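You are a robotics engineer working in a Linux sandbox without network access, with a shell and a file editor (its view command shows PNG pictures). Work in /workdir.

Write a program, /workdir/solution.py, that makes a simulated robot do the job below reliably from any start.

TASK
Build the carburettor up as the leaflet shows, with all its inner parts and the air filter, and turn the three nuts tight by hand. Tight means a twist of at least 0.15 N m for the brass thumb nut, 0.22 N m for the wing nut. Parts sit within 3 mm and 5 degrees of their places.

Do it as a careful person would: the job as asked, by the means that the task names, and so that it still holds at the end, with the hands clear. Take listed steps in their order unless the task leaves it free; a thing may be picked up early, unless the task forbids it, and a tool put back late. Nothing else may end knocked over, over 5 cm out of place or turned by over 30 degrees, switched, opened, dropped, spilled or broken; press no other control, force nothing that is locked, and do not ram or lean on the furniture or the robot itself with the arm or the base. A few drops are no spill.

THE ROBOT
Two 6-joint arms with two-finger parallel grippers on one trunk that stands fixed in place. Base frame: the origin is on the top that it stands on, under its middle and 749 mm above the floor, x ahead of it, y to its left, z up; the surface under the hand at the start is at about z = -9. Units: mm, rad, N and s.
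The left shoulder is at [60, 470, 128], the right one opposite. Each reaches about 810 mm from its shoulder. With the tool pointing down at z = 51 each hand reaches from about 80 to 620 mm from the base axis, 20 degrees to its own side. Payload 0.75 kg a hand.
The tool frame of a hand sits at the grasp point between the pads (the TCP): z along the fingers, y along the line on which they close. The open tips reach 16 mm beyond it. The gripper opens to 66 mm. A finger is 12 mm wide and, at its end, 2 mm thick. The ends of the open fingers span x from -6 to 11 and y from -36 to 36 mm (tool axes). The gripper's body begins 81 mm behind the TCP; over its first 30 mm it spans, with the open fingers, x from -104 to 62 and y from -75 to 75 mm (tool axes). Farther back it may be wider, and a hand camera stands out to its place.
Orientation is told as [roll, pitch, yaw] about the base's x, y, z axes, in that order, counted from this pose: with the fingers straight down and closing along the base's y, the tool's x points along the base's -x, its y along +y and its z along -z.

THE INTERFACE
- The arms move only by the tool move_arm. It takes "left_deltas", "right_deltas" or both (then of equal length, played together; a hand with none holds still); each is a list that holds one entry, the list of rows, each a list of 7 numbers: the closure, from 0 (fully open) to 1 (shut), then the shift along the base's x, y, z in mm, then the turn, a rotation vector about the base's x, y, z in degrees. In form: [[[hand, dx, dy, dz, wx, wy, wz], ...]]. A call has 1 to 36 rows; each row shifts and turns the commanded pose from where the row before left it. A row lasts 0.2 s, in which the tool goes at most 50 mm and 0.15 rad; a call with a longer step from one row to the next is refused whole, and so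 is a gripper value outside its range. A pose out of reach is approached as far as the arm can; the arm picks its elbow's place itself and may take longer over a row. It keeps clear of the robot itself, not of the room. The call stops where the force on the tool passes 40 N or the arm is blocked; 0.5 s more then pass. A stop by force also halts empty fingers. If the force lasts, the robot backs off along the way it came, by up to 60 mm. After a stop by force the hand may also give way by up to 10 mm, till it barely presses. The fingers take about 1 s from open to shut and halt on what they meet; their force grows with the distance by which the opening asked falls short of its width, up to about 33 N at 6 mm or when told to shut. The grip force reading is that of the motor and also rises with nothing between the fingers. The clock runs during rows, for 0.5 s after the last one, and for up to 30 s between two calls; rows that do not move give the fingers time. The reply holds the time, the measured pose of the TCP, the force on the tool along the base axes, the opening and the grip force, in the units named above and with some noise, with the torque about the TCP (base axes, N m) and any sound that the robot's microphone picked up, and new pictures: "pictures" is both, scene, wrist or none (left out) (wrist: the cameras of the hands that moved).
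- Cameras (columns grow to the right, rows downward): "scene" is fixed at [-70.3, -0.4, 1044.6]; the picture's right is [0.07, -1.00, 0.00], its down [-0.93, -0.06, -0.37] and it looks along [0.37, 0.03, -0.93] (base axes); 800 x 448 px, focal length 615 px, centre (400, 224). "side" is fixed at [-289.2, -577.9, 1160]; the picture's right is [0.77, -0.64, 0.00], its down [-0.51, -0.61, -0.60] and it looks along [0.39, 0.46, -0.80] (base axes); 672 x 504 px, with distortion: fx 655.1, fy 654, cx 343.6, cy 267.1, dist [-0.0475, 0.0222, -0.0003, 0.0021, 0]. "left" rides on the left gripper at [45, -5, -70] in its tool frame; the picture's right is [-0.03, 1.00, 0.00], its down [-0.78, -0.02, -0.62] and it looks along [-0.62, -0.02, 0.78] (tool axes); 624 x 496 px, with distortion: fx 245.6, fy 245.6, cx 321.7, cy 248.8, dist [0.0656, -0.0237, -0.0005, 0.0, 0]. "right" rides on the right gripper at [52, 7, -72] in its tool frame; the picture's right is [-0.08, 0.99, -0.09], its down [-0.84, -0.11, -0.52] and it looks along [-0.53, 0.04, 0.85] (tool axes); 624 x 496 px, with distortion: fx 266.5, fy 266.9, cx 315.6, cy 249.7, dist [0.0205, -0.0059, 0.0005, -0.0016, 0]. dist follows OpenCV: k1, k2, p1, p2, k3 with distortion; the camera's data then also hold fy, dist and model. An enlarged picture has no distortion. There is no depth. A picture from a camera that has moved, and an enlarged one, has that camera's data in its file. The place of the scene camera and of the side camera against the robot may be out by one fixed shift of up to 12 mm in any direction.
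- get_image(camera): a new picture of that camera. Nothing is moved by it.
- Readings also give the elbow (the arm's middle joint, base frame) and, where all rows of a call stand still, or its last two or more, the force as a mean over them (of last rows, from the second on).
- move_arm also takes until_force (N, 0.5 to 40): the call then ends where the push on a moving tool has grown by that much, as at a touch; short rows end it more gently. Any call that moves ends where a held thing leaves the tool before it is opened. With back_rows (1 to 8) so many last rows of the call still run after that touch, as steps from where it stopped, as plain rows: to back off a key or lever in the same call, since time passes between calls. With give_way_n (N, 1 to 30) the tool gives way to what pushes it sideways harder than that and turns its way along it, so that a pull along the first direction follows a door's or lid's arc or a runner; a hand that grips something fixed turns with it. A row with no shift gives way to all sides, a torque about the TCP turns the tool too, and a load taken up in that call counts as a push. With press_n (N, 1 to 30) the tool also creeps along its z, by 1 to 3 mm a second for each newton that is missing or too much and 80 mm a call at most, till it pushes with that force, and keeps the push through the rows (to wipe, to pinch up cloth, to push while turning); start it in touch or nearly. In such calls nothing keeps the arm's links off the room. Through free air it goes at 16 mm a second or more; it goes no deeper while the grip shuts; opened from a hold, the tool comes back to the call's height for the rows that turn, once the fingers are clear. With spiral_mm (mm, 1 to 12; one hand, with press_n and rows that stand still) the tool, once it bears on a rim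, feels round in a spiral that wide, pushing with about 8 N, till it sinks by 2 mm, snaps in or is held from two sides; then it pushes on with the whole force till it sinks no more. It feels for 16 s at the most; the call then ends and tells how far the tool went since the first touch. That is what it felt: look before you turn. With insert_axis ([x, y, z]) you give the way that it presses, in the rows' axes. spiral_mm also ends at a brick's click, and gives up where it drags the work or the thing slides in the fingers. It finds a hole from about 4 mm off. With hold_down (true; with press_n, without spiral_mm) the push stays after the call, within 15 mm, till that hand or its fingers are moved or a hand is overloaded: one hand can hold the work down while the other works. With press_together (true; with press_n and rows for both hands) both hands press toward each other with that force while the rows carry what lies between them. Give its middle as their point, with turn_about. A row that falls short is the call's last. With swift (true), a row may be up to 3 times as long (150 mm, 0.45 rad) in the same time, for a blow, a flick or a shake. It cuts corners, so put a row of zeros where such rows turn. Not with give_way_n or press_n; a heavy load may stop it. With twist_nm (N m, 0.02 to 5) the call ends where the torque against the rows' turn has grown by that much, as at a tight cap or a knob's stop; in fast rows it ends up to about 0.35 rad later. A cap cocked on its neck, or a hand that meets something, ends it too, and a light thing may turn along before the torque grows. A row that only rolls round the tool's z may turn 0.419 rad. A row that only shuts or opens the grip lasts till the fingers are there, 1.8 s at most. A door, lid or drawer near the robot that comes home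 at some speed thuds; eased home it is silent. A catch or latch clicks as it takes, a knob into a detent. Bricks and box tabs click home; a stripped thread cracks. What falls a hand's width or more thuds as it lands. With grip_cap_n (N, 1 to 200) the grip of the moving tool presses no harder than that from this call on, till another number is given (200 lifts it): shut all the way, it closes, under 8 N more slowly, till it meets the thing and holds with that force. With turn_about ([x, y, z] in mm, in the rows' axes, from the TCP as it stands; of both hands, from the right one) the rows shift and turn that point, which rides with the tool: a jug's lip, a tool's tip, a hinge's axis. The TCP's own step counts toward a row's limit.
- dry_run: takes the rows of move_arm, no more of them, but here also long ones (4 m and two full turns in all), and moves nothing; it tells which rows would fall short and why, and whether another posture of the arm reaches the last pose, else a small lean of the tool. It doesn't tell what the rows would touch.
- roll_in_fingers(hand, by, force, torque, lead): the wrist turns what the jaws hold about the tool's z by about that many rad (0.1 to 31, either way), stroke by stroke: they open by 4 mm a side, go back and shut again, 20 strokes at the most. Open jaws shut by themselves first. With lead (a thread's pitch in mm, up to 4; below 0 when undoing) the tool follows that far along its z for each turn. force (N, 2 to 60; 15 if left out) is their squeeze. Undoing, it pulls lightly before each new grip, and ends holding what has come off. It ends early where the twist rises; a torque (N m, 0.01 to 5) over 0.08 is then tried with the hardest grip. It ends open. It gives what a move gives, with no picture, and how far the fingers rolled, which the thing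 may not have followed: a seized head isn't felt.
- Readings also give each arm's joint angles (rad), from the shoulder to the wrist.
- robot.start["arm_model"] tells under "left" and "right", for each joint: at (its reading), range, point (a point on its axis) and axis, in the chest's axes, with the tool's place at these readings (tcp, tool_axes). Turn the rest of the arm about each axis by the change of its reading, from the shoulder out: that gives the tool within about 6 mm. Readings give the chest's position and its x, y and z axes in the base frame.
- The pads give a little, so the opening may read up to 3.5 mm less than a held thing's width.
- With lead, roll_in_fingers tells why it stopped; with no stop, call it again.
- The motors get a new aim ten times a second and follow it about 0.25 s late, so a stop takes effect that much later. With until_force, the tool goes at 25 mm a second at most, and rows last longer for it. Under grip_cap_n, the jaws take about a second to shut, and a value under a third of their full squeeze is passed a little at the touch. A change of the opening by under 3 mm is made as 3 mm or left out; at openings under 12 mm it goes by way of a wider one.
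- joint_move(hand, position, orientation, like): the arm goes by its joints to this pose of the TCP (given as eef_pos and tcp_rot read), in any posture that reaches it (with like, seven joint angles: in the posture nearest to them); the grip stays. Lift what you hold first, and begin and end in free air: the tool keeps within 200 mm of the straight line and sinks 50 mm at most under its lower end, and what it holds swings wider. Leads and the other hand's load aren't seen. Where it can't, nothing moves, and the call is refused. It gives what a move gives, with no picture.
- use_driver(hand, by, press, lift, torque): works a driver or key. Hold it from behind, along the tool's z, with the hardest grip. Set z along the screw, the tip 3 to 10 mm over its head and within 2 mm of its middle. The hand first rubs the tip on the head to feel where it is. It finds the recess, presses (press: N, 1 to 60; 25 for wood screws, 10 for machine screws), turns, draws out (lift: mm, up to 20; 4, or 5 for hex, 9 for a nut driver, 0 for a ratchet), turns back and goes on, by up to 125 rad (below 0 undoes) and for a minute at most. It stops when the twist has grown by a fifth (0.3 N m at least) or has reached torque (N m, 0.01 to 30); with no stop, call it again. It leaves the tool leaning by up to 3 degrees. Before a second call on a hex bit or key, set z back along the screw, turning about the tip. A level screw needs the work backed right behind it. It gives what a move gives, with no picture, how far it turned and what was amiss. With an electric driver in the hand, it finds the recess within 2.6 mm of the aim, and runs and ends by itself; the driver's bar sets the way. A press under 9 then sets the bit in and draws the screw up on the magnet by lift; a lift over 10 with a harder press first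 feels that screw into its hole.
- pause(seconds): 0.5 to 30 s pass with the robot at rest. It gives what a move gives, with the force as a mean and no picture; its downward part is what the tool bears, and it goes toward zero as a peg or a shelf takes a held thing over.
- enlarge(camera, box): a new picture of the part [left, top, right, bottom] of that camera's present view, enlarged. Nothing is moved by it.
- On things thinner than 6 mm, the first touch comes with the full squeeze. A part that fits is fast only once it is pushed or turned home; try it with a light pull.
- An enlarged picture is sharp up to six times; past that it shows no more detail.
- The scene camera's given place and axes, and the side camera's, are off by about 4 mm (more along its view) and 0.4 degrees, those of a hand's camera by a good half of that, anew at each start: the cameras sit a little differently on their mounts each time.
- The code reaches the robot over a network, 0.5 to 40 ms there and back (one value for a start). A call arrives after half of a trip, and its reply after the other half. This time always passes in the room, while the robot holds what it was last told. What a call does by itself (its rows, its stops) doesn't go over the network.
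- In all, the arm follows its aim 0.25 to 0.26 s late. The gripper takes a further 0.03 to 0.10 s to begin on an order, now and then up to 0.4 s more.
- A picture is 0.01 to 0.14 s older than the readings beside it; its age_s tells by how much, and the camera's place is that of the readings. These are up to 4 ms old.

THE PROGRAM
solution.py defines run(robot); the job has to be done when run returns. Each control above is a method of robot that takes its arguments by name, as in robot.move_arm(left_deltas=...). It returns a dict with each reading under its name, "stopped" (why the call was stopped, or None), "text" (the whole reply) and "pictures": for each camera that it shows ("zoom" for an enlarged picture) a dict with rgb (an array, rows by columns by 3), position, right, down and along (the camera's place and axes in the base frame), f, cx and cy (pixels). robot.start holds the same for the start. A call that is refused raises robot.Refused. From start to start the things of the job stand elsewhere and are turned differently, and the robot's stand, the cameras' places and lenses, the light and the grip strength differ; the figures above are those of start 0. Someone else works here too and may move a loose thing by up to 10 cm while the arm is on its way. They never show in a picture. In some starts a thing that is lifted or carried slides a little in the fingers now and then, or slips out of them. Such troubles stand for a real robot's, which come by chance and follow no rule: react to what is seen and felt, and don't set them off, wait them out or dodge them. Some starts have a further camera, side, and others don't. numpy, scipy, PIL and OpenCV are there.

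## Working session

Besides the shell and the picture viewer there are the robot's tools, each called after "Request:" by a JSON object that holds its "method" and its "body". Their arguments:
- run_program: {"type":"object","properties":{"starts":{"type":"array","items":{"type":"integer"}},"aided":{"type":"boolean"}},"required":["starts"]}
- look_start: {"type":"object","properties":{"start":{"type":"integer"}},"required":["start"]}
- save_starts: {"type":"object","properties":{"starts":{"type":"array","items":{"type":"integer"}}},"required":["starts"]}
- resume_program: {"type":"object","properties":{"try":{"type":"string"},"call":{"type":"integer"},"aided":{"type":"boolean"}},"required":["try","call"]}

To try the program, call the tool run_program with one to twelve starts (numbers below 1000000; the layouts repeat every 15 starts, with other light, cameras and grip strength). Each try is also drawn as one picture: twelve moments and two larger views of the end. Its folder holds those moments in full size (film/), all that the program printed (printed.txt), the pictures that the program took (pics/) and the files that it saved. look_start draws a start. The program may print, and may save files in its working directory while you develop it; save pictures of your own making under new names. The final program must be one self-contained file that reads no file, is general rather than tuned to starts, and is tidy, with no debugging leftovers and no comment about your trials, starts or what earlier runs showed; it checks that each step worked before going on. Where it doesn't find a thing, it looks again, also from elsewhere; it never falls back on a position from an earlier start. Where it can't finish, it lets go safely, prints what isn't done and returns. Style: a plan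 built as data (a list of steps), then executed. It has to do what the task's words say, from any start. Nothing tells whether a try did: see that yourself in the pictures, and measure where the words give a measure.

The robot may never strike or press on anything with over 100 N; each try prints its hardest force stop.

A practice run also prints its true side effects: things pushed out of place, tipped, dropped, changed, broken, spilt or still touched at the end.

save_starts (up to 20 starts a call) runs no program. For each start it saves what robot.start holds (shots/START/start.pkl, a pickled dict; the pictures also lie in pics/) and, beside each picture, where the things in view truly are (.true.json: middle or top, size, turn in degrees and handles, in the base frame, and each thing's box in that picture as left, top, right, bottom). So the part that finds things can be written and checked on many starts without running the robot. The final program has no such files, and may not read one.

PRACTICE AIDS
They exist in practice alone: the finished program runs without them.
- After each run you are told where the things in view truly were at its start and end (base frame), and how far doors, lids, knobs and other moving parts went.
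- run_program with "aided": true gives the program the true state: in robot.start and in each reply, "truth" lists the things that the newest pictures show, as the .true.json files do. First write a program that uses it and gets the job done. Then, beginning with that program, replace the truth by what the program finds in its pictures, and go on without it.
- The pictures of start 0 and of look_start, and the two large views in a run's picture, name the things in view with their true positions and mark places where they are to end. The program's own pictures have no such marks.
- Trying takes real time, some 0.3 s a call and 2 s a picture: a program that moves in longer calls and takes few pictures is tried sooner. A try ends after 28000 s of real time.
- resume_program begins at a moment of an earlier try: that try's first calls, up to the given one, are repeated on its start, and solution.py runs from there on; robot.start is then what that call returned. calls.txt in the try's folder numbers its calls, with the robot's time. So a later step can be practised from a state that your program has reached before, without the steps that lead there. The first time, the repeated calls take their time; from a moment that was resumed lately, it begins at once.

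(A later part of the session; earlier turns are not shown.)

View /workdir/v/a.png

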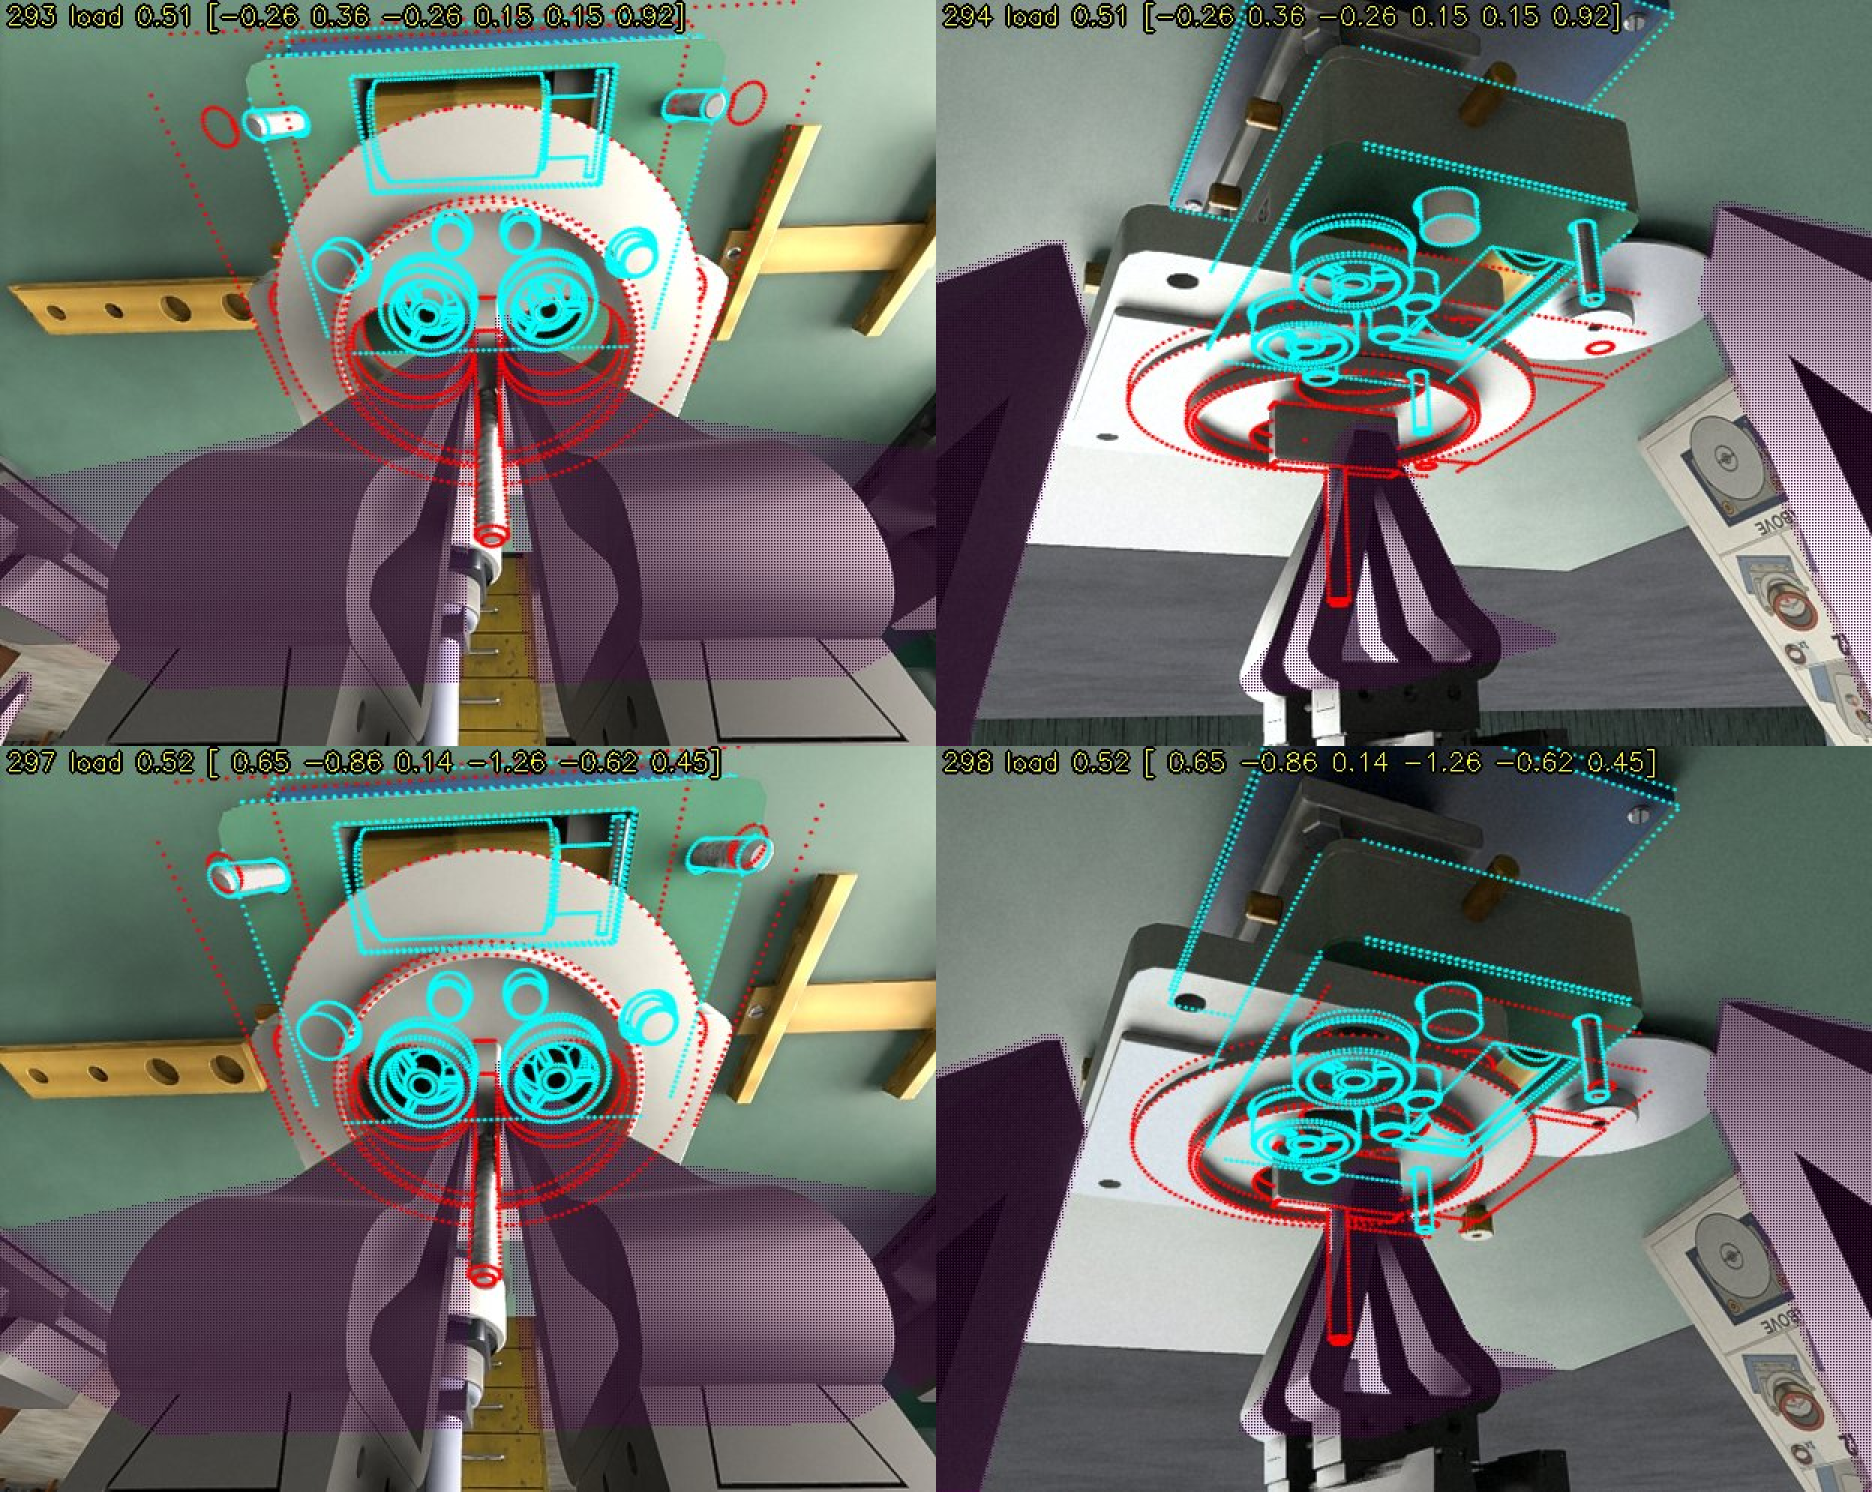

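```bash
cd /workdir; cat src/25_parts.py src/30_vision.py
```

```text
# ---------------------------------------------------------------------------------------------
# The parts, at scale 1: z up from the foot (the body: from its top face), x along the body
# ---------------------------------------------------------------------------------------------

ROUND = 24
FIRM = 200.0


@dataclass
class Grip:
    """Where the fingertips hold a part. They close along its y, turned by roll or pitch, and by yaw."""
    width: float
    z: float
    x: float = 0.0
    y: float = 0.0
    yaw: float = 0.0
    roll: float = 0.0
    pitch: float = 0.0
    room: float = 7.0
    cost: float = 0.0


@dataclass(eq=False)
class Kind:
    """A kind of part.

    turns: how many ways round it looks the same. mark: a round feature to search for first.
    sway: how far it may lean after a fall. push and twist: what it takes to make it fast.
    """
    name: str
    colours: str
    prisms: list
    grips: list = ()
    turns: int = ROUND
    mark: list = None
    mark_play: float = 3.0
    twin_marks: bool = False
    levels: tuple = (0,)
    sway: float = np.pi
    squeeze: float = FIRM
    push: float = 0.0
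    twist: float = 0.0
    weight: float = 0.03


def end_on(length, side=1):
    """A grip on the top and the foot of a part that lies on its side."""
    return Grip(length, length / 2, y=2.5 * side, roll=side * np.pi / 2, room=5, cost=20)


ALONG_X, ALONG_Y = (0, np.pi / 2, 0), (np.pi / 2, 0, 0)
DECK, CHAMBER, HORN = Outline(69, 49, 8), Outline(38.1, 15.1, y=29), upright(y=-25)

BODY = Kind("body", "grey", [
    Prism(-30, 0, DECK, (*pair(18.15, 23, -25), *pair(8.4, 53, -9), *pair(4.3, 12, 1), CHAMBER), blind=True),
    *[Prism(0, 25.7, stud) for stud in pair(2.95, 57, 34)], Prism(-72, -66, Outline(79, 61))],
    turns=1, mark=[Prism(0, 0, circle(18.15, 23, -25))], mark_play=4, twin_marks=True, levels=(72,))
CHOKE = Kind("choke tube", "grey", [tube(0, 30.3, 17.75, 14.2, 0.75)], [Grip(35.2, 22), end_on(30)], sway=1.6)
BOOSTER = Kind("booster venturi", "brass", [
    tube(5, 15.2, 17.6, 13, 0.65), tube(1.6, 14.9, 6, 3.9), tube(0, 5, 12.9, 11.5),
    *[Prism(11, 13.4, Outline(3.3, 1.1, x=9.5), frame=upright(yaw=k * 120 * DEG)) for k in range(3)]],
    [Grip(35.2, 8), end_on(15)], turns=3, mark=[tube(5, 15, 17.6, 13)])
EMULSION = Kind("emulsion tube", "brass", [tube(0, 24.9, 4), tube(24.9, 36.3, 6, 0, 0.8)],
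                [Grip(12, 29), end_on(36.3)])
SPRING = Kind("pump spring", "grey", [tube(0, 16, 7.5, 6.05)], [Grip(15.5, 11), end_on(16)],
              sway=1.6, squeeze=15)
PLUNGER = Kind("pump plunger", "grey brass", [tube(0, 9.1, 7.6, 0, 0.65), tube(12, 21, 6, 0, 0.65)],
               [Grip(12, 14), end_on(21)], push=13)
STRAINER = Kind("fuel strainer", "white", [tube(0, 25, 7.5), tube(25, 35.6, 7.85)],
                [Grip(15.7, 29), end_on(35.6)], squeeze=12)
FLOAT = Kind("float", "brass", [
    tube(-35.9, 18.5, 13.9, 0, 1.9, pose((0, 0, 15.5), ALONG_X) @ np.diag([1.1, 1, 1, 1])),
    Prism(21.7, 22.8, Outline(7.7, 7.9, x=26.2)), tube(-13.4, 13.4, 1.25, frame=pose((33.9, 0, 23), ALONG_Y))],
    [Grip(27.4, 12, x=-3), end_on(30.6), end_on(30.6, -1),
     *[Grip(54.4, z, -8.7, 8.5 * side, np.pi / 2, pitch=pitch * side, room=5, cost=12)
       for z, pitch in ((10, 0.8), (21, 2.4)) for side in (-1, 1)]],
    turns=1, mark=[Prism(15, 16, circle(13.9, -9))], mark_play=16, sway=1.7, squeeze=15)
GASKET = Kind("gasket", "green", [
    Prism(0, 1.6, DECK, (*pair(18.4, 23, -25), *pair(8.75, 53, -9), *pair(6.6, 12, 1),
                         *pair(3.55, 57, 34), CHAMBER))],
    [*[Grip(21, -3, x=x, y=3.4, room=5) for x in (-23, 23)],
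     Grip(30.9, -3, x=53.5, y=21, yaw=np.pi / 2, room=5, cost=12)],
    turns=1, mark=[Prism(0, 1.6, circle(18.4, 23, -25))], mark_play=6, twin_marks=True, levels=(11, 0),
    sway=0.5, squeeze=12)
COVER = Kind("top cover", "grey", [
    Prism(0, 11.9, DECK, (*pair(18.8, 23, -25), *pair(9, 53, -9), *pair(3.5, 57, 34))),
    Prism(11.9, 15, Outline(40.4, 18.2, y=28.6)), Prism(11.9, 17, circle(60.8), pair(18.8, 23, 0), frame=HORN),
    tube(17, 22, 44, 42.3, frame=HORN), Prism(17, 35.4, Outline(3, 19.5), frame=HORN),
    tube(34, 76.2, 2.95, 0, 1, HORN)],
    [Grip(39, 25, y=-25), Grip(6, 23, y=-15, yaw=np.pi / 2, cost=0.5)],
    turns=1, mark=[tube(17, 17, 60.8, frame=HORN), tube(22, 22, 43, frame=HORN)], mark_play=5,
    sway=0.5, weight=0.3)
THUMB_NUT = Kind("thumb nut", "brass", [tube(0, 5.4, 6.8, 3.3), tube(5.4, 18.3, 9.85, 3.3)],
                 [Grip(19.4, 9), end_on(18.3)], twist=0.15)
FILTER = Kind("filter element", "orange brass",
              [tube(0, 3.3, 59.5, 45.5), tube(3.3, 33.7, 59.4, 47.4), tube(33.7, 38, 59.5, 45.5)],
              [Grip(14, 24, y=52.5)], sway=0.6, squeeze=15)
LID = Kind("filter lid", "grey",
           [tube(0, 5, 44), tube(5, 6.2, 62), tube(6.2, 16.9, 18.9, 0, 1.5), tube(16.9, 16.9, 3.8)],
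           [Grip(37.4, 9.5)], sway=0.7)
WING_NUT = Kind("wing nut", "grey", [
    tube(0, 9.9, 7.4, 3.35, 0.6),
    *[Prism(-3.5, 3.5, Outline(6.1, 1.45), frame=upright(yaw=yaw) @ pose((10.4, 0, 10), (0, -0.95, 0)))
      for yaw in (0, np.pi)]],
    [Grip(14.8, 4.5), Grip(33.5, 7.5, yaw=np.pi / 2, cost=5),
     *[Grip(33, 6, yaw=np.pi / 2 + skew, cost=9) for skew in (-0.3, 0.3)]],
    turns=2, mark=[tube(0, 9.9, 7.4, 3.35)], twist=0.22)

RACK_SLOTS = [(EMULSION, upright(-55, 0, 4)), (EMULSION, upright(-19, 0, 4)),
              (SPRING, upright(19, 0, 4)), (PLUNGER, upright(57, 0, 4))]
RACK = Kind("rack", "wood", [
    Prism(0, 4, Outline(81.5, 14.7)),
    Prism(4, 9.7, Outline(72, 14.7), (circle(5, -55), circle(5, -19), circle(8.6, 19), circle(8.8, 57)))],
    turns=1, mark=[tube(9, 10, 12)], mark_play=60)


# ---------------------------------------------------------------------------------------------
# Vision
# ---------------------------------------------------------------------------------------------

SECTORS = 16


def camera_pose(data):
    axes = Rotation.from_matrix(np.array([data["right"], data["down"], data["along"]]).T)
    return pose(data["position"], axes.as_matrix())


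class Picture:
    """A picture without distortion, and the pose that its camera is thought to have."""

    def __init__(self, data, frame):
        self.rgb = np.ascontiguousarray(data["rgb"], np.uint8)
        self.focal = np.array([data["f"], data.get("fy", data["f"])])
        self.centre = np.array([data["cx"], data["cy"]]) - 0.5
        self.size = np.array(self.rgb.shape[1::-1])
        self.frame, self.masked = frame, np.zeros(self.rgb.shape[:2], np.uint8)

    @property
    def eye(self):
        return self.frame[:3, 3]

    def project(self, points):
        local = (points - self.eye) @ self.frame[:3, :3]
        return local[..., :2] / np.maximum(local[..., 2:], 1.0) * self.focal + self.centre

    def on_level(self, pixels, z):
        """Where the rays through these pixels meet the level z."""
        rays = at_height((np.atleast_2d(pixels) - self.centre) / self.focal, 1) @ self.frame[:3, :3].T
        return self.eye + rays * (z - self.eye[2]) / np.minimum(rays[:, 2:], -1e-3)

    def pixels_per_mm(self, point):
        return self.focal[0] / max((point - self.eye) @ self.frame[:3, 2], 30.0)

    def cells(self, pixels):
        """Row and column of each pixel, and whether the picture shows the scene there."""
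        cells = np.rint(pixels).astype(np.int32)
        inner = np.clip(cells, 2, self.size - 3)
        rows, columns = inner[..., 1], inner[..., 0]
        return rows, columns, (cells == inner).all(-1) & (self.masked[rows, columns] == 0)

    def mask(self, corners):
        """Hides the convex thing with these corners from all searches."""
        if ((corners - self.eye) @ self.frame[:3, 2]).min() > 5:
            hull = cv2.convexHull(self.project(corners).astype(np.int32))
            cv2.fillConvexPoly(self.masked, hull, 1)
            cv2.polylines(self.masked, [hull], True, 1, 7)

    def normals(self, points, along):
        return unit(self.project(points + 0.1 * along) - self.project(points))[:, ::-1] * (1, -1)

    @cached_property
    def smooth(self):
        return cv2.GaussianBlur(self.rgb.astype(np.float32), (0, 0), 1.0)

    @cached_property
    def grain(self):
        first, second = self.smooth[::3, 2::3], self.smooth[::3, :-2:3]
        return np.clip(np.median(norm(first - second, axis=2) / (first.mean(2) + 12) ** 0.5), 0.07, 0.24)

    def noise(self, colours):
        """How large a gradient the grain alone makes among these colours."""
        return self.grain * (colours.mean(-1) + 12) ** 0.5

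    @cached_property
    def edge_distances(self):
        """For each direction of an edge's normal, the distance to the nearest such edge."""
        dx, dy = (cv2.Sobel(self.smooth, cv2.CV_32F, *order) / 4 for order in ((1, 0), (0, 1)))
        cosine, sine = (dx * dx - dy * dy).sum(2), 2 * (dx * dy).sum(2)
        angle = np.arctan2(sine, cosine) / 2
        clear = 20 * np.hypot(sine, cosine) ** 0.5 / self.noise(self.smooth)
        edges = cv2.Canny(np.int16(clear * np.cos(angle)), np.int16(clear * np.sin(angle)),
                          20 * 2.8, 20 * 5, L2gradient=True)
        sector = np.where(edges, np.rint(angle / np.pi * SECTORS) % SECTORS, 255).astype(np.uint8)
        others = [~np.isin(np.arange(256), np.arange(k - 1, k + 2) % SECTORS) for k in range(SECTORS)]
        return np.array([cv2.convertScaleAbs(cv2.distanceTransform(
            cv2.LUT(sector, np.uint8(other)), cv2.DIST_L2, 3)) for other in others])

    @cached_property
    def colours(self):
        """Generous masks of the colours that the parts and the bench have."""
        red, green, blue = cv2.split(np.log(self.smooth + 10))
        red, blue = red - green, blue - green
        return {
            "green": red < -0.17,
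            "grey": (red > -0.17) & (red < 0.17) & (blue - red > -0.33),
            "white": (red > -0.17) & (blue > -0.35) & (green > np.median(green[::5, ::5]) + 0.15),
            "paper": (red > -0.17) & (green > np.median(green[::5, ::5]) - 0.6),
            "brass": (red > -0.12) & (blue - red < -0.28) & (blue + red < -0.05),
            "orange": red > 0.2,
            "wood": red > 0.1,
        }

    def share(self, points, colours):
        """The share of the points (the last but one axis) that show one of these colours."""
        rows, columns, seen = self.cells(self.project(points))
        matches = np.any([self.colours[name][rows, columns] for name in colours.split()], axis=0)
        return np.where(seen, matches, 0.3).mean(-1)

    def crossings(self, pixels, normals, reach):
        """Offsets and strengths of the edges met along each normal."""
        steps = np.arange(-reach - 2, reach + 3)
        lines = pixels[:, None] + steps[:, None] * normals[:, None]
        sideways = normals[:, None, ::-1] * (1, -1)
        left, middle, right = (
            cv2.remap(self.smooth, (lines + k * sideways).astype(np.float32), None,
                      cv2.INTER_LINEAR, borderMode=cv2.BORDER_REPLICATE) for k in (-1.5, 0, 1.5))
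        mean = (left + middle + right) / 3
        across = norm(mean[:, 2:] - mean[:, :-2], axis=2)
        before, here, after = across[:, :-2], across[:, 1:-1], across[:, 2:]
        clear = here / self.noise(mean[:, 2:-2])
        slanted = norm(right - left, axis=2)[:, 2:-2] > 0.75 * here
        peak = (here > before) & (here >= after) & (clear > 2.2) & ~slanted
        fine = np.where(peak, (after - before) / np.maximum(4 * here - 2 * (before + after), 1e-6), 0)
        return steps[2:-2] + fine, np.where(peak, clear ** 2 / (clear ** 2 + 36), 0)


@dataclass
class Fit:
    """A pose, the share of the model's edges that the picture bears out, and the covariance."""
    frame: np.ndarray
    support: float = 0.0
    spread: np.ndarray = None


def sharpness(picture, frame):
    """How closely, in pixels, a model's edge is expected to lie on the picture's."""
    return max(0.8, 0.12 * picture.pixels_per_mm(frame[:3, 3]))


def edge_samples(solid, frame, picture, others, span):
    """For each edge sample: the picture's edges beside it, and how it moves with the pose."""
    points, along, weights = solid.edges(frame, picture)
    pixels, normals = picture.project(points), picture.normals(points, along)
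    seen = picture.cells(pixels)[2]
    for other, place in others:
        seen &= ~other.hides(place, picture, points, 0.5)
    shift = np.stack([((picture.project(points + 0.05 * axis) - pixels) * normals).sum(1) / 0.05
                      for axis in np.eye(3)], axis=1)
    slopes, sharp = np.c_[shift, np.cross(points - frame[:3, 3], shift)], sharpness(picture, frame)
    offsets, strengths = picture.crossings(pixels, normals, span)
    return offsets[seen] / sharp, strengths[seen], slopes[seen] / sharp, weights[seen], pixels[seen], seen


def align(offsets, strengths, slopes, weights, prior, wanted):
    """The change that puts edge samples on the picture's edges, with a narrowing tolerance.

    The prior pulls the change towards wanted. Returns the change, the share of the samples
    that lie on an edge and their information.
    """
    change = np.zeros(6)
    for width in np.r_[np.geomspace(max(offsets.max() / 2.5, 1), 1, 8), 1, 1]:
        likely = strengths * np.exp(-0.5 * ((offsets - (slopes @ change)[:, None]) / width) ** 2)
        total = likely.sum(1)
        targets = (likely * offsets).sum(1) / (total + 1e-9)
        trust = weights * total / (total + 0.15)
        weighted = slopes.T * trust / (4 * width ** 2)
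        change = np.linalg.solve(weighted @ slopes + prior, weighted @ targets + prior @ wanted)
    return change, 1.15 * trust.sum() / weights.sum(), weighted @ slopes


def fit(solid, frame, pictures, doubt, reach=2.0, others=(), centre=None):
    """Refines the solid's pose in some pictures.

    doubt holds the deviations allowed from centre (else from frame), in shift and turn.
    reach is how far, in mm, edges are sought; others are (solid, pose) that may hide it.
    """
    centre = frame if centre is None else centre
    prior, first = np.diag(np.power(doubt, -2.0)), pictures[0]
    for span in np.array([1, 0.4, 0]) * reach * first.pixels_per_mm(frame[:3, 3]):
        span = int(max(span, 3 * sharpness(first, frame) + 1))
        found = [edge_samples(solid, frame, picture, others, span) for picture in pictures]
        *samples, pixels, seen = map(np.concatenate, zip(*found))
        if len(pixels) < 20:
            return Fit(centre)
        change, support, information = align(*samples, prior, difference(centre, frame))
        frame = nudged(frame, change)
    breadth = (np.linalg.eigvalsh(np.cov(pixels.T))[0] + 1) ** 0.5
    ray = np.r_[frame[:3, 3] - first.eye, 0, 0, 0] * 0.4 / breadth
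    spread = 3 * np.linalg.inv(information + 3 * prior) + np.outer(ray, ray)
    return Fit(frame, support * min(1.0, len(pixels) / min(60, len(seen) / 3)), spread)


def edge_scores(solid, frame, shifts, picture, tolerance, others=()):
    """How well the solid's edges lie on the picture's, for each shift of the frame."""
    points, along, weights = solid.edges(frame, picture)
    for other, place in others:
        seen = ~other.hides(place, picture, points)
        points, along, weights = points[seen], along[seen], weights[seen]
    if len(points) < 10:
        return np.zeros(len(shifts))
    normals = picture.normals(points, along)
    sectors = np.rint(np.arctan2(normals[:, 1], normals[:, 0]) / np.pi * SECTORS).astype(int) % SECTORS
    tolerance = max(tolerance * picture.pixels_per_mm(frame[:3, 3]), 2.0)
    scores, kept = np.zeros(len(shifts)), np.arange(len(shifts))
    for most, survivors in (31, len(shifts)), (150, 20 + len(shifts) // 20):
        kept, some = np.argsort(-scores)[:survivors], spread_over(len(points), most)
        rows, columns, seen = picture.cells(picture.project(points[some] + shifts[kept, None]))
        right, crosswise = (np.maximum(1 - picture.edge_distances[k, rows, columns] / tolerance, 0)
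                            for k in (sectors[some], sectors[some] - SECTORS // 2))
        scores[:] = 0
        scores[kept] = np.where(seen, right - 0.3 * crosswise, 0.15) @ weights[some] / weights[some].sum()
    return scores


def peaks(scores, places, count, apart):
    """The indices of the best places that lie so far apart."""
    scores, chosen = np.array(scores, float), []
    while len(chosen) < count and len(scores) and scores.max() > 0:
        chosen.append(scores.argmax())
        scores[norm(places - places[chosen[-1]], axis=1) < apart] = 0
    return chosen


def locate(solid, frames, pictures, radius, doubt, others=(), rise=0.0, step=1.0):
    """The best fit of the solid within a radius and a rise of any of these poses."""
    shifts, starts = lattice((radius, step), (radius, step), (rise, 1.5 * step)), []
    for frame in frames:
        scores = sum(edge_scores(solid, frame, shifts, picture, 1.3 * step, others) for picture in pictures)
        starts += [(scores[k], pose(shifts[k]) @ frame, frame) for k in peaks(scores, shifts, 3, 1.6 * step)]
    starts.sort(key=itemgetter(0), reverse=True)
    fits = [fit(solid, start, pictures, doubt, 1.3 * step, others, frame) for _, start, frame in starts[:3]]
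    return max(fits, key=attrgetter("support"), default=Fit(frames[0]))
```

```bash
cd /workdir; cat src/35_search.py src/75_scout.py; ./lg 040_start178 1 | head -60 | cut -c1-160
```

```text
def ways_round(kind, step):
    """Turns about z that together show a part of this kind every way round."""
    whole = 2 * np.pi / kind.turns
    return [upright(yaw=yaw) for yaw in ([0] if kind.turns == ROUND else np.arange(0, whole, step))]


def spun(frame, kind, angle):
    """The frame, and for a part that isn't round also that frame turned by up to this angle."""
    return [frame @ upright(yaw=k * angle / 2) for k in ([0] if kind.turns == ROUND else range(-2, 3))]


def tumbles(kind, step):
    """Turns that together show a part of this kind every way that it may lean after a fall."""
    leans = np.arccos(np.arange(1, np.cos(kind.sway), -step ** 2 / (2 * np.pi)))
    return [pose(turn=(lean * np.cos(2.4 * k), lean * np.sin(2.4 * k), 0)) @ upright(yaw=yaw)
            for k, lean in enumerate(leans) for yaw, in lattice((0.6 * kind.sway * (kind.turns == 1), step))]


def on_bench(picture, middles, radius):
    """How much of a ring around each point shows the bench's green."""
    return picture.share(middles[..., None, :] + at_height(circle(0.25).samples()[1], 0) * radius, "green")


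def likeness(kind, solid, found, picture):
    """How far a fit looks like this kind, by its edges, its colour and its surroundings."""
    plain = edge_scores(solid, found.frame, np.zeros((1, 3)), picture, 1.0)[0]
    share = picture.share(apply(found.frame, solid.core), kind.colours)
    around = on_bench(picture, apply(found.frame, solid.middle), solid.radius + 6)
    return (found.support + plain) / 2 * min(1.0, 0.4 + share) * min(1.0, 0.7 + around)


def marks_in(picture, kind, mark, places, count):
    """The places at which the picture is most like the kind's round mark."""
    shares = picture.share(places[:, None] + mark.core[spread_over(len(mark.core), 8)], kind.colours)
    if kind.twin_marks:
        shares[:] = 1
    places, shares = places[shares > 0.35], shares[shares > 0.35]
    if not kind.twin_marks:
        shares *= np.minimum(1, 0.25 + on_bench(picture, places + mark.middle, mark.radius + 12))
    patches = np.rint(places[:, :2] / (0.2 * picture.eye[2])) @ (1, 1000)
    scores = np.zeros(len(places))
    for patch in np.unique(patches):
        some = patches == patch
        middle = places[some].mean(0)
        scores[some] = edge_scores(mark, pose(middle), places[some] - middle, picture, 2.5)
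    return places[peaks((scores + 0.1) * np.minimum(1, 0.2 + shares), places, count, 10 + kind.mark_play)]


def candidates(picture, kind, scale, area, count=8):
    """Where the picture may show this kind standing on the area's points: (likeness, pose)."""
    solid, mark = Solid(kind.prisms, scale), Solid(kind.mark or kind.prisms, scale)
    places = area + (0, 0, kind.levels[0] * scale) - mark.middle * (1, 1, 0)
    places = places[picture.cells(picture.project(places + mark.middle))[2]]
    step = np.clip(solid.radius / 25, 1.5, 3)
    shifts = lattice((kind.mark_play, step), (kind.mark_play, step), (0, 1))
    pivots = [pose(-mark.middle * (side, 1, 1)) for side in (1, -1)[:1 + kind.twin_marks]]
    for place in marks_in(picture, kind, mark, places, count):
        frames = [pose(place + mark.middle) @ turn @ pivot
                  for turn in ways_round(kind, 3 * step / solid.radius) for pivot in pivots]
        scores = np.array([edge_scores(solid, frame, shifts, picture, 1.7 * step) for frame in frames])
        starts = [raised(pose(shifts[scores[k].argmax()]) @ frames[k], (level - kind.levels[0]) * scale)
                  for k in np.argsort(-scores.max(1))[:3] for level in kind.levels]
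        fits = [fit(solid, start, [picture], [9, 9, 2, 0.02, 0.02, 0.1], 3 * step) for start in starts]
        yield max(((likeness(kind, solid, one, picture), one.frame) for one in fits), key=itemgetter(0))


def tumbled_poses(kind, solid, pictures, places, yaw, step):
    """Rough poses at which the pictures may show the part, its middle on a place: (score, pose).

    A first round with coarse turns only sorts out the unlikely places.
    """
    rough = Solid(kind.mark, solid.scale) if kind.mark and kind.turns > 1 else solid

    def rounds(coarseness):
        centre = np.median(places, axis=0)
        for turn in tumbles(kind, coarseness * (0.07 + 3 / solid.radius)):
            frame = pose(centre) @ turn @ upright(yaw=yaw) @ pose(-solid.middle)
            yield pose(-centre) @ frame, sum(edge_scores(rough, frame, places - centre, picture, 1.3 * step)
                                             for picture in pictures)

    if kind.turns == 1:
        places = places[np.argsort(-np.max([scores for _, scores in rounds(2.5)], axis=0))[:800]]
    for frame, scores in rounds(1):
        for k in peaks(scores, places, 3, 8):
            yield scores[k], pose(places[k]) @ frame


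def stitched(whole, tiles):
    """One sharp picture from a whole view and enlarged pieces of it, each with its own exposure."""
    zoom = tiles[0]["f"] / whole["f"]
    canvas = cv2.resize(np.ascontiguousarray(whole["rgb"], np.uint8), None, fx=zoom, fy=zoom)
    for tile in tiles:
        k = tiles[0]["f"] / tile["f"]
        corner = zoom * np.array([whole["cx"], whole["cy"]]) - k * np.array([tile["cx"], tile["cy"]])
        left, top = np.ceil(np.maximum(corner, 0)).astype(int)
        height, width = (k * np.array(tile["rgb"].shape[:2])).astype(int) - 2
        piece = canvas[top:top + height, left:left + width]
        shift = corner - (left, top) + (k - 1) / 2
        sharp = cv2.warpAffine(np.float32(tile["rgb"]), np.c_[k * np.eye(2), shift], piece.shape[1::-1],
                               borderMode=cv2.BORDER_REPLICATE)
        gain = (cv2.blur(np.float32(piece), (81, 81)) + 1) / (cv2.blur(sharp, (81, 81)) + 1)
        piece[:] = np.clip(sharp * gain, 0, 255)
    return {"rgb": canvas, **{key: zoom * whole[key] for key in ("f", "cx", "cy")}}


# ---------------------------------------------------------------------------------------------
# Scouting: moving the hands about to find the body and the parts
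# ---------------------------------------------------------------------------------------------

PARKED = {"left": upright(300, 660, 290, 0.6) @ FINGERS_DOWN, "right": upright(300, -640, 290, -0.6) @ FINGERS_DOWN}
TRACED = 0.52
MOST_TRACES = 9
CALIBRATION_VIEWS = [(0, 130, 200, 0.3), (0, 45, 190, 0), (1.3, 45, 180, 0), (-1.3, 45, 180, 0), (0.7, 130, 150, 0.45)]


class Scout:
    def __init__(self, robot):
        self.robot, self.bench = robot, Bench(robot)

    def park(self, arm):
        if norm(difference(PARKED[arm.side], arm.tool)) > 40:
            travel(self.bench, arm, PARKED[arm.side])

    def go(self, arm, goal, *later):
        """Takes an arm to the goal. The other one makes way for that, and for these later poses."""
        bench, other = self.bench, self.bench.other(arm)
        route = plan_route(bench, arm, goal)
        tools = [raised(tool, 30) for tool in (goal, *later)]
        if route[0] < 0 or clearance(bench, [(BULK, other.tool)], tools, WIDE_OPEN, arm.load) < 30:
            self.park(other)
            route = None
        travel(bench, arm, goal, route)

    def get_ready(self):
        bench = self.bench
        for arm in bench.arms.values():
            arm.follow(joint_path(arm.side, [arm.joints, lifted(arm.side, arm.joints, 290, 0),
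                                             joints_for(arm.side, PARKED[arm.side])]), careful=False)
            arm.fix_aim()
        pictures = {camera: bench.overview(camera) for camera in bench.fixed}
        if not bench.find_body(pictures.values()):
            raise Missing("the carburettor's body is not in sight")
        for camera in bench.fixed:
            bench.look_at_body(camera, bench.body[:3, 3], 100, doubt=12)
        bench.find_leaflet(pictures.values())
        for arm in bench.arms.values():
            self.calibrate(arm)
            self.park(arm)
        dbg("calibrated", bench.body[:3, 3], yaw_of(bench.body) / DEG, "scale", 100 * bench.scale, "level", bench.level, len(bench.calibration.sightings), *[bench.calibration.value(s + " joints") / DEG for s in SHOULDERS])  #D
        for camera, picture in pictures.items():
            picture.frame = bench.camera_frame(camera)
        bench.find_leaflet(pictures.values())
        bench.take_stock(list(pictures.values()))

    def calibrate(self, arm):
        """Looks at the body from several sides, and at the fingers against it."""
        bench, fingers = self.bench, 0
        arm.open_to(WIDE_OPEN)
        for k, (turn, back, up, tilt) in enumerate(CALIBRATION_VIEWS):
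            point = bench.body[:3, 3]
            heading = heading_to(arm.side, point)
            tools = [upright(*point, heading) @ pose(turn=(0, -lean, 0)) @ viewpoint((0, 0, 0), turn, back, up, tilt)
                     for lean in np.arange(0, 0.9, 0.1)]
            tools = [tool for tool in tools if strain(arm.side, tool) < 3
                     and clearance(bench, bench.obstacles(arm), [tool], WIDE_OPEN) > 25]
            with suppress(Mishap):
                for tool in tools[:1]:
                    travel(bench, arm, tool)
                    bench.look_at_body(arm.side, point, 110 if k < 2 else 85, doubt=(18, 12, 8, 5, 5)[k])
                    if fingers < 2:
                        fingers += bench.look_at_fingers(arm)
        if not any(one.camera == arm.side for one in bench.calibration.sightings):
            raise Mishap(f"the {arm.side} hand's camera does not see the body")

    def hover(self, point, distance, turn=0.0):
        """Brings a free hand's camera to look down at the point from this far. Returns that arm."""
        bench = self.bench
        options = [(arm, viewpoint(point, heading_to(arm.side, point) + turn + extra,
                                   distance * np.sin(0.38 + tilt), distance * np.cos(0.38 + tilt), tilt),
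                    4 * abs(tilt) + abs(extra))
                   for arm in bench.arms.values() if not arm.load
                   for extra in (0, 0.7, -0.7, 1.5, -1.5, 2.4, -2.4) for tilt in (0, 0.25, 0.5, -0.3)]
        cost, best = cheapest(
            [(cost + strain(arm.side, tool), (arm, tool)) for arm, tool, cost in options],
            lambda one: crowding(clearance(bench, bench.things(), [one[1]], WIDE_OPEN) - 15, 20))
        with suppress(Mishap):
            if cost < NEVER:
                arm, tool = best
                arm.closure = 0.0
                self.go(arm, tool)
                return arm
        return None

    def views(self, near):
        """Pictures to search in: around the point, from the fixed cameras, then all over the bench."""
        bench = self.bench
        first = [] if near is None else [(np.r_[near[:2], bench.level], turn) for turn in (0, 1.2)]
        sweep = sorted(at_height(lattice((150, 150), (450, 150)) + (270, 0), bench.level),
                       key=lambda point: point[1] if near is None else norm(point - near))
        for point, turn in first + [(None, 0)] + [(point, 0) for point in sweep]:
            if point is None:
                for arm in bench.arms.values():
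                    self.park(arm)
                yield [bench.overview(camera) for camera in bench.fixed]
            elif arm := self.hover(point, 270, turn):
                yield [bench.look(arm.side, point, 140)]

    def confirm(self, step, thing):
        """Looks closely at what may be the step's part, and corrects its pose and likeness."""
        bench, radius = self.bench, self.bench.solid(thing.kind).radius
        point = bench.middle(thing)
        arm = self.hover(point, 160 + radius) or self.hover(point, 270)
        if not arm:
            return False
        picture = bench.look(arm.side, point, radius + 45)
        area = at_height(lattice((25, 1.5), (25, 1.5)) + point[:2], bench.level)
        thing.likeness, thing.frame = max(candidates(picture, thing.kind, bench.scale, area, 3),
                                          key=itemgetter(0), default=(0, thing.frame))
        dbg_pic(picture, [(bench.solid(thing.kind), thing.frame)], f"confirm {thing.kind.name} {thing.likeness:.2f} {thing.frame[:3, 3]}")  #D
        if 0.45 < thing.likeness < 0.6:
            traced = self.trace(step, thing.frame)
            if traced.likeness > max(thing.likeness, TRACED):
                thing.likeness, thing.frame = traced.likeness, traced.frame
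        return thing.likeness > 0.45

    def trace(self, step, frame):
        """Looks from three sides for the step's part, fallen from this pose. Returns the likeliest find."""
        bench, pictures, solid = self.bench, [], self.bench.solid(step.kind)
        point = apply(frame, solid.middle)
        point[2] = (point[2] + bench.level) / 2
        for turn in 1.4, -1.4, 0:
            arm = self.hover(point, 240, turn)
            if arm and norm(point - bench.body[:3, 3]) < 90:
                pictures += bench.looks_at_body([arm.side], point, 125, [(solid, bench.seat(step))], pieces=2)
            elif arm:
                pictures.append(bench.look(arm.side, point, 125, pieces=2))
        if not pictures:
            return Thing(step.kind, frame, 0.0)
        dbg_trace(self, step, frame, pictures)  #D
        thing = bench.fallen(step.kind, frame, pictures, bench.seat(step))
        for picture in pictures: dbg_pic(picture, [(bench.solid(step.kind), thing.frame)], f"trace {thing.likeness:.2f} {bench.middle(thing)} lean {lean_of(thing.frame) / DEG:.0f}", level=1 + (picture is not pictures[-1]))  #D
        return thing

    def search(self, step, frame, fallen):
        """Looks for the step's part, last seen at this pose if at all. It may stand upright or lie anyhow."""
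        bench, kind, points = self.bench, step.kind, []
        finds = [self.trace(step, frame) if fallen else Thing(kind, frame, 0.0)]
        for pictures in self.views(None if frame is None else frame[:3, 3]) if finds[0].likeness < TRACED else ():
            areas = [bench.free_area(picture) for picture in pictures]
            found = bench.survey(pictures, kind, areas)
            for picture in pictures: dbg_pic(picture, [(bench.solid(kind), t.frame) for t in found], f"search {[round(t.likeness, 2) for t in found]} {bench.blots(picture, bench.free_area(picture), kind).round()}")  #D
            for thing in found[:3]:
                if self.confirm(step, thing):
                    return thing
            for point in np.concatenate([bench.blots(*view, kind) for view in zip(pictures, areas)]):
                if len(points) < MOST_TRACES and all(norm(point - one) > 50 for one in points):
                    points.append(point)
                    finds.append(self.trace(step, pose(point)))
                    if finds[-1].likeness >= TRACED:
                        return finds[-1]

        def credit(thing):
            """A faint likeness counts for less far from where the part was, and in its seat, which looks like it."""
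            way = 0 if frame is None else norm((thing.frame - frame)[:2, 3])
            in_seat = norm((thing.frame - bench.seat(step))[:2, 3]) < 5
            return thing.likeness - (0.06 + way / 200 if in_seat else way / 3000)

        if credit(thing := max(finds, key=credit)) > 0.37:
            return thing
        raise Missing(f"the {kind.name} is nowhere to be seen")


24|body 0.76 [274.48 -57.37 73.56] -92.45
26|leaflet [((255.0), (-160.0), (125.0)), ((160.0), (35.0), (395.0))]
30|  pic 4 fingers 0.64 [-1.17 -1.22 1.58]
33|  pic 6 fingers 0.62 [ 0.02 0. -0.01]
44|  pic 11 fingers 0.67 [ 1.29 0.53 -0.97]
47|  pic 13 fingers 0.67 [-0.01 0.04 0.01]
54|calibrated [286.03 -58.35 67.74] -92.29 scale 97.50 level -2.46 16 [ 0.82 -0.36 -0.19 -3. -0.74 -0.6 ] [ 0.19 0.17 -0.27 -1.51 0.08 -1.37]
54|leaflet [((255.0), (-165.0), (130.0))]
54|filter element [((0.8), ([421., 193., 21.]))]
54|filter lid [((0.79), ([ 429., -156., 9.])), ((0.36), ([ 248., -392., 5.]))]
54|gasket [((0.9), ([ 249., -242., 11.]))]
54|top cover [((0.55), ([ 238., -413., 35.]))]
54|rack [((0.74), ([241., 144., 2.])), ((0.27), ([478., 597., 2.]))]
54|booster venturi [((0.64), ([318., 264., 4.])), ((0.64), ([184., 218., 5.]))]
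54|choke tube [((0.74), ([324., 133., 12.])), ((0.69), ([402., -20., 11.]))]
54|fuel strainer [((0.74), ([293., 320., 15.])), ((0.4), ([530., 82., 15.]))]
54|thumb nut [((0.64), ([ 440., -309., 6.])), ((0.63), ([ 373., -357., 6.])), ((0.28), ([434., 93., 7.]))]
54|float [((0.69), ([428., 66., 14.])), ((0.36), ([232., 109., 14.]))]
54|wing nut [((0.6), ([228., 327., 6.])), ((0.29), ([419., -32., 5.]))]
54|bare 307
54|  pic 17 stock
54|  pic 18 stock
54|STEP 0 choke tube t=82 cpu=62
54|  plan choke tube 5.11 left [-0.79 0.31 0.29 -0.34 0.86 1.25] tilt 16.79
56|  pic 19 inspect choke tube 0.78 [ 0.07 -0.39 1.25 -3.34 0.55 -1.86]
59|  pic 20 inspect choke tube 0.76 [-0.03 -0.34 0.05 -0.37 0.13 -0.15]
65|  shut 32.40 of 34.32
71|  line up [ 0.89 1.32 -13.74 0.09 -0.51 0. ] support 0.71
75|  line up [-0.3 -0.17 -0.6 0.08 -0.02 0. ] support 0.72
76|  down to 17.30 left [ 0.01 1.3 -6.88 0.01 0.23 0.16]
78|  height 24.15 enough 9.00 0.72
79|    TEXT stopped in row 12 (left hand): it sank and bears again, or is held from two sides; the commanded pose is now the measured one ['the left tool went s
79|  pressed [259.85 -76.58 86.58]
81|  height after press 5.53 0.73 [ 0.1 -0.59 5.53 -0.35 0.11 0. ]
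87|  pic 39 seat 0.75 [ 0.13 0.19 -0.17 0.04 -0.18 0. ]
87|STEP 1 choke tube t=161 cpu=67
87|  plan choke tube 5.49 right [ 0.8 0.73 -0.43 0.38 1.15 -1.44] tilt 21.48
90|  pic 41 inspect choke tube 0.81 [-2.55 1.09 0.76 -2.06 1.97 3.96]
93|  pic 42 inspect choke tube 0.78 [ 0.28 0.06 0.1 0.17 0.13 -0.45]
99|  shut 32.80 of 34.18
105|  line up [ 0.49 -0.24 -14.08 0.48 -0.11 0. ] support 0.71
112|  line up [-0.98 1.07 -1.3 -0.02 -0.09 0. ] support 0.71
119|  line up [-0.26 0.42 -1.35 0.26 -0.13 0. ] support 0.71
120|  down to 17.25 left [-0.13 0.18 0.57 -0.23 -0.22 0.3 ]
121|  down to 9.00 left [ 0.37 -0.98 1. 0.13 -0.11 0.09]
123|  height 7.78 enough 20.25 0.69
129|  pic 61 seat 0.78 [-0.4 0.11 -0.07 -0.31 -0.02 0. ]
129|STEP 2 booster venturi t=232 cpu=73
129|  plan booster venturi 1.17 left [-0.84 0.04 0.77 0.51 0.58 -1.27] tilt 20.76
131|  pic 63 inspect booster venturi 0.78 [-0.4 0.83 0.48 -0.02 0.26 -0.4 ]
134|  pic 64 inspect booster venturi 0.81 [ 0.45 -0.04 -0.21 0. -0.01 0.05]
142|  shut 33.10 of 34.18
149|  line up [ 1.05 1.78 -12.91 -0.26 0.36 0.38] support 0.71
156|  line up [-0.37 -0.41 0.47 0.14 0.22 -0.17] support 0.74
162|  line up [-0.13 0.11 -0.57 0.03 0.17 0.12] support 0.72
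163|  down to 0.00 left [-0.04 -0.28 -1.51 -0. 0.07 0.02]
165|  height 1.36 enough 2.55 0.73
171|  pic 83 seat 0.72 [-0.21 0.23 0.02 -0.26 -0.11 0.13]
171|STEP 3 booster venturi t=304 cpu=83
171|  plan booster venturi 0.53 left [-1.11 -0.08 0.87 -0. 0.6 -0.01] tilt 10.41
```

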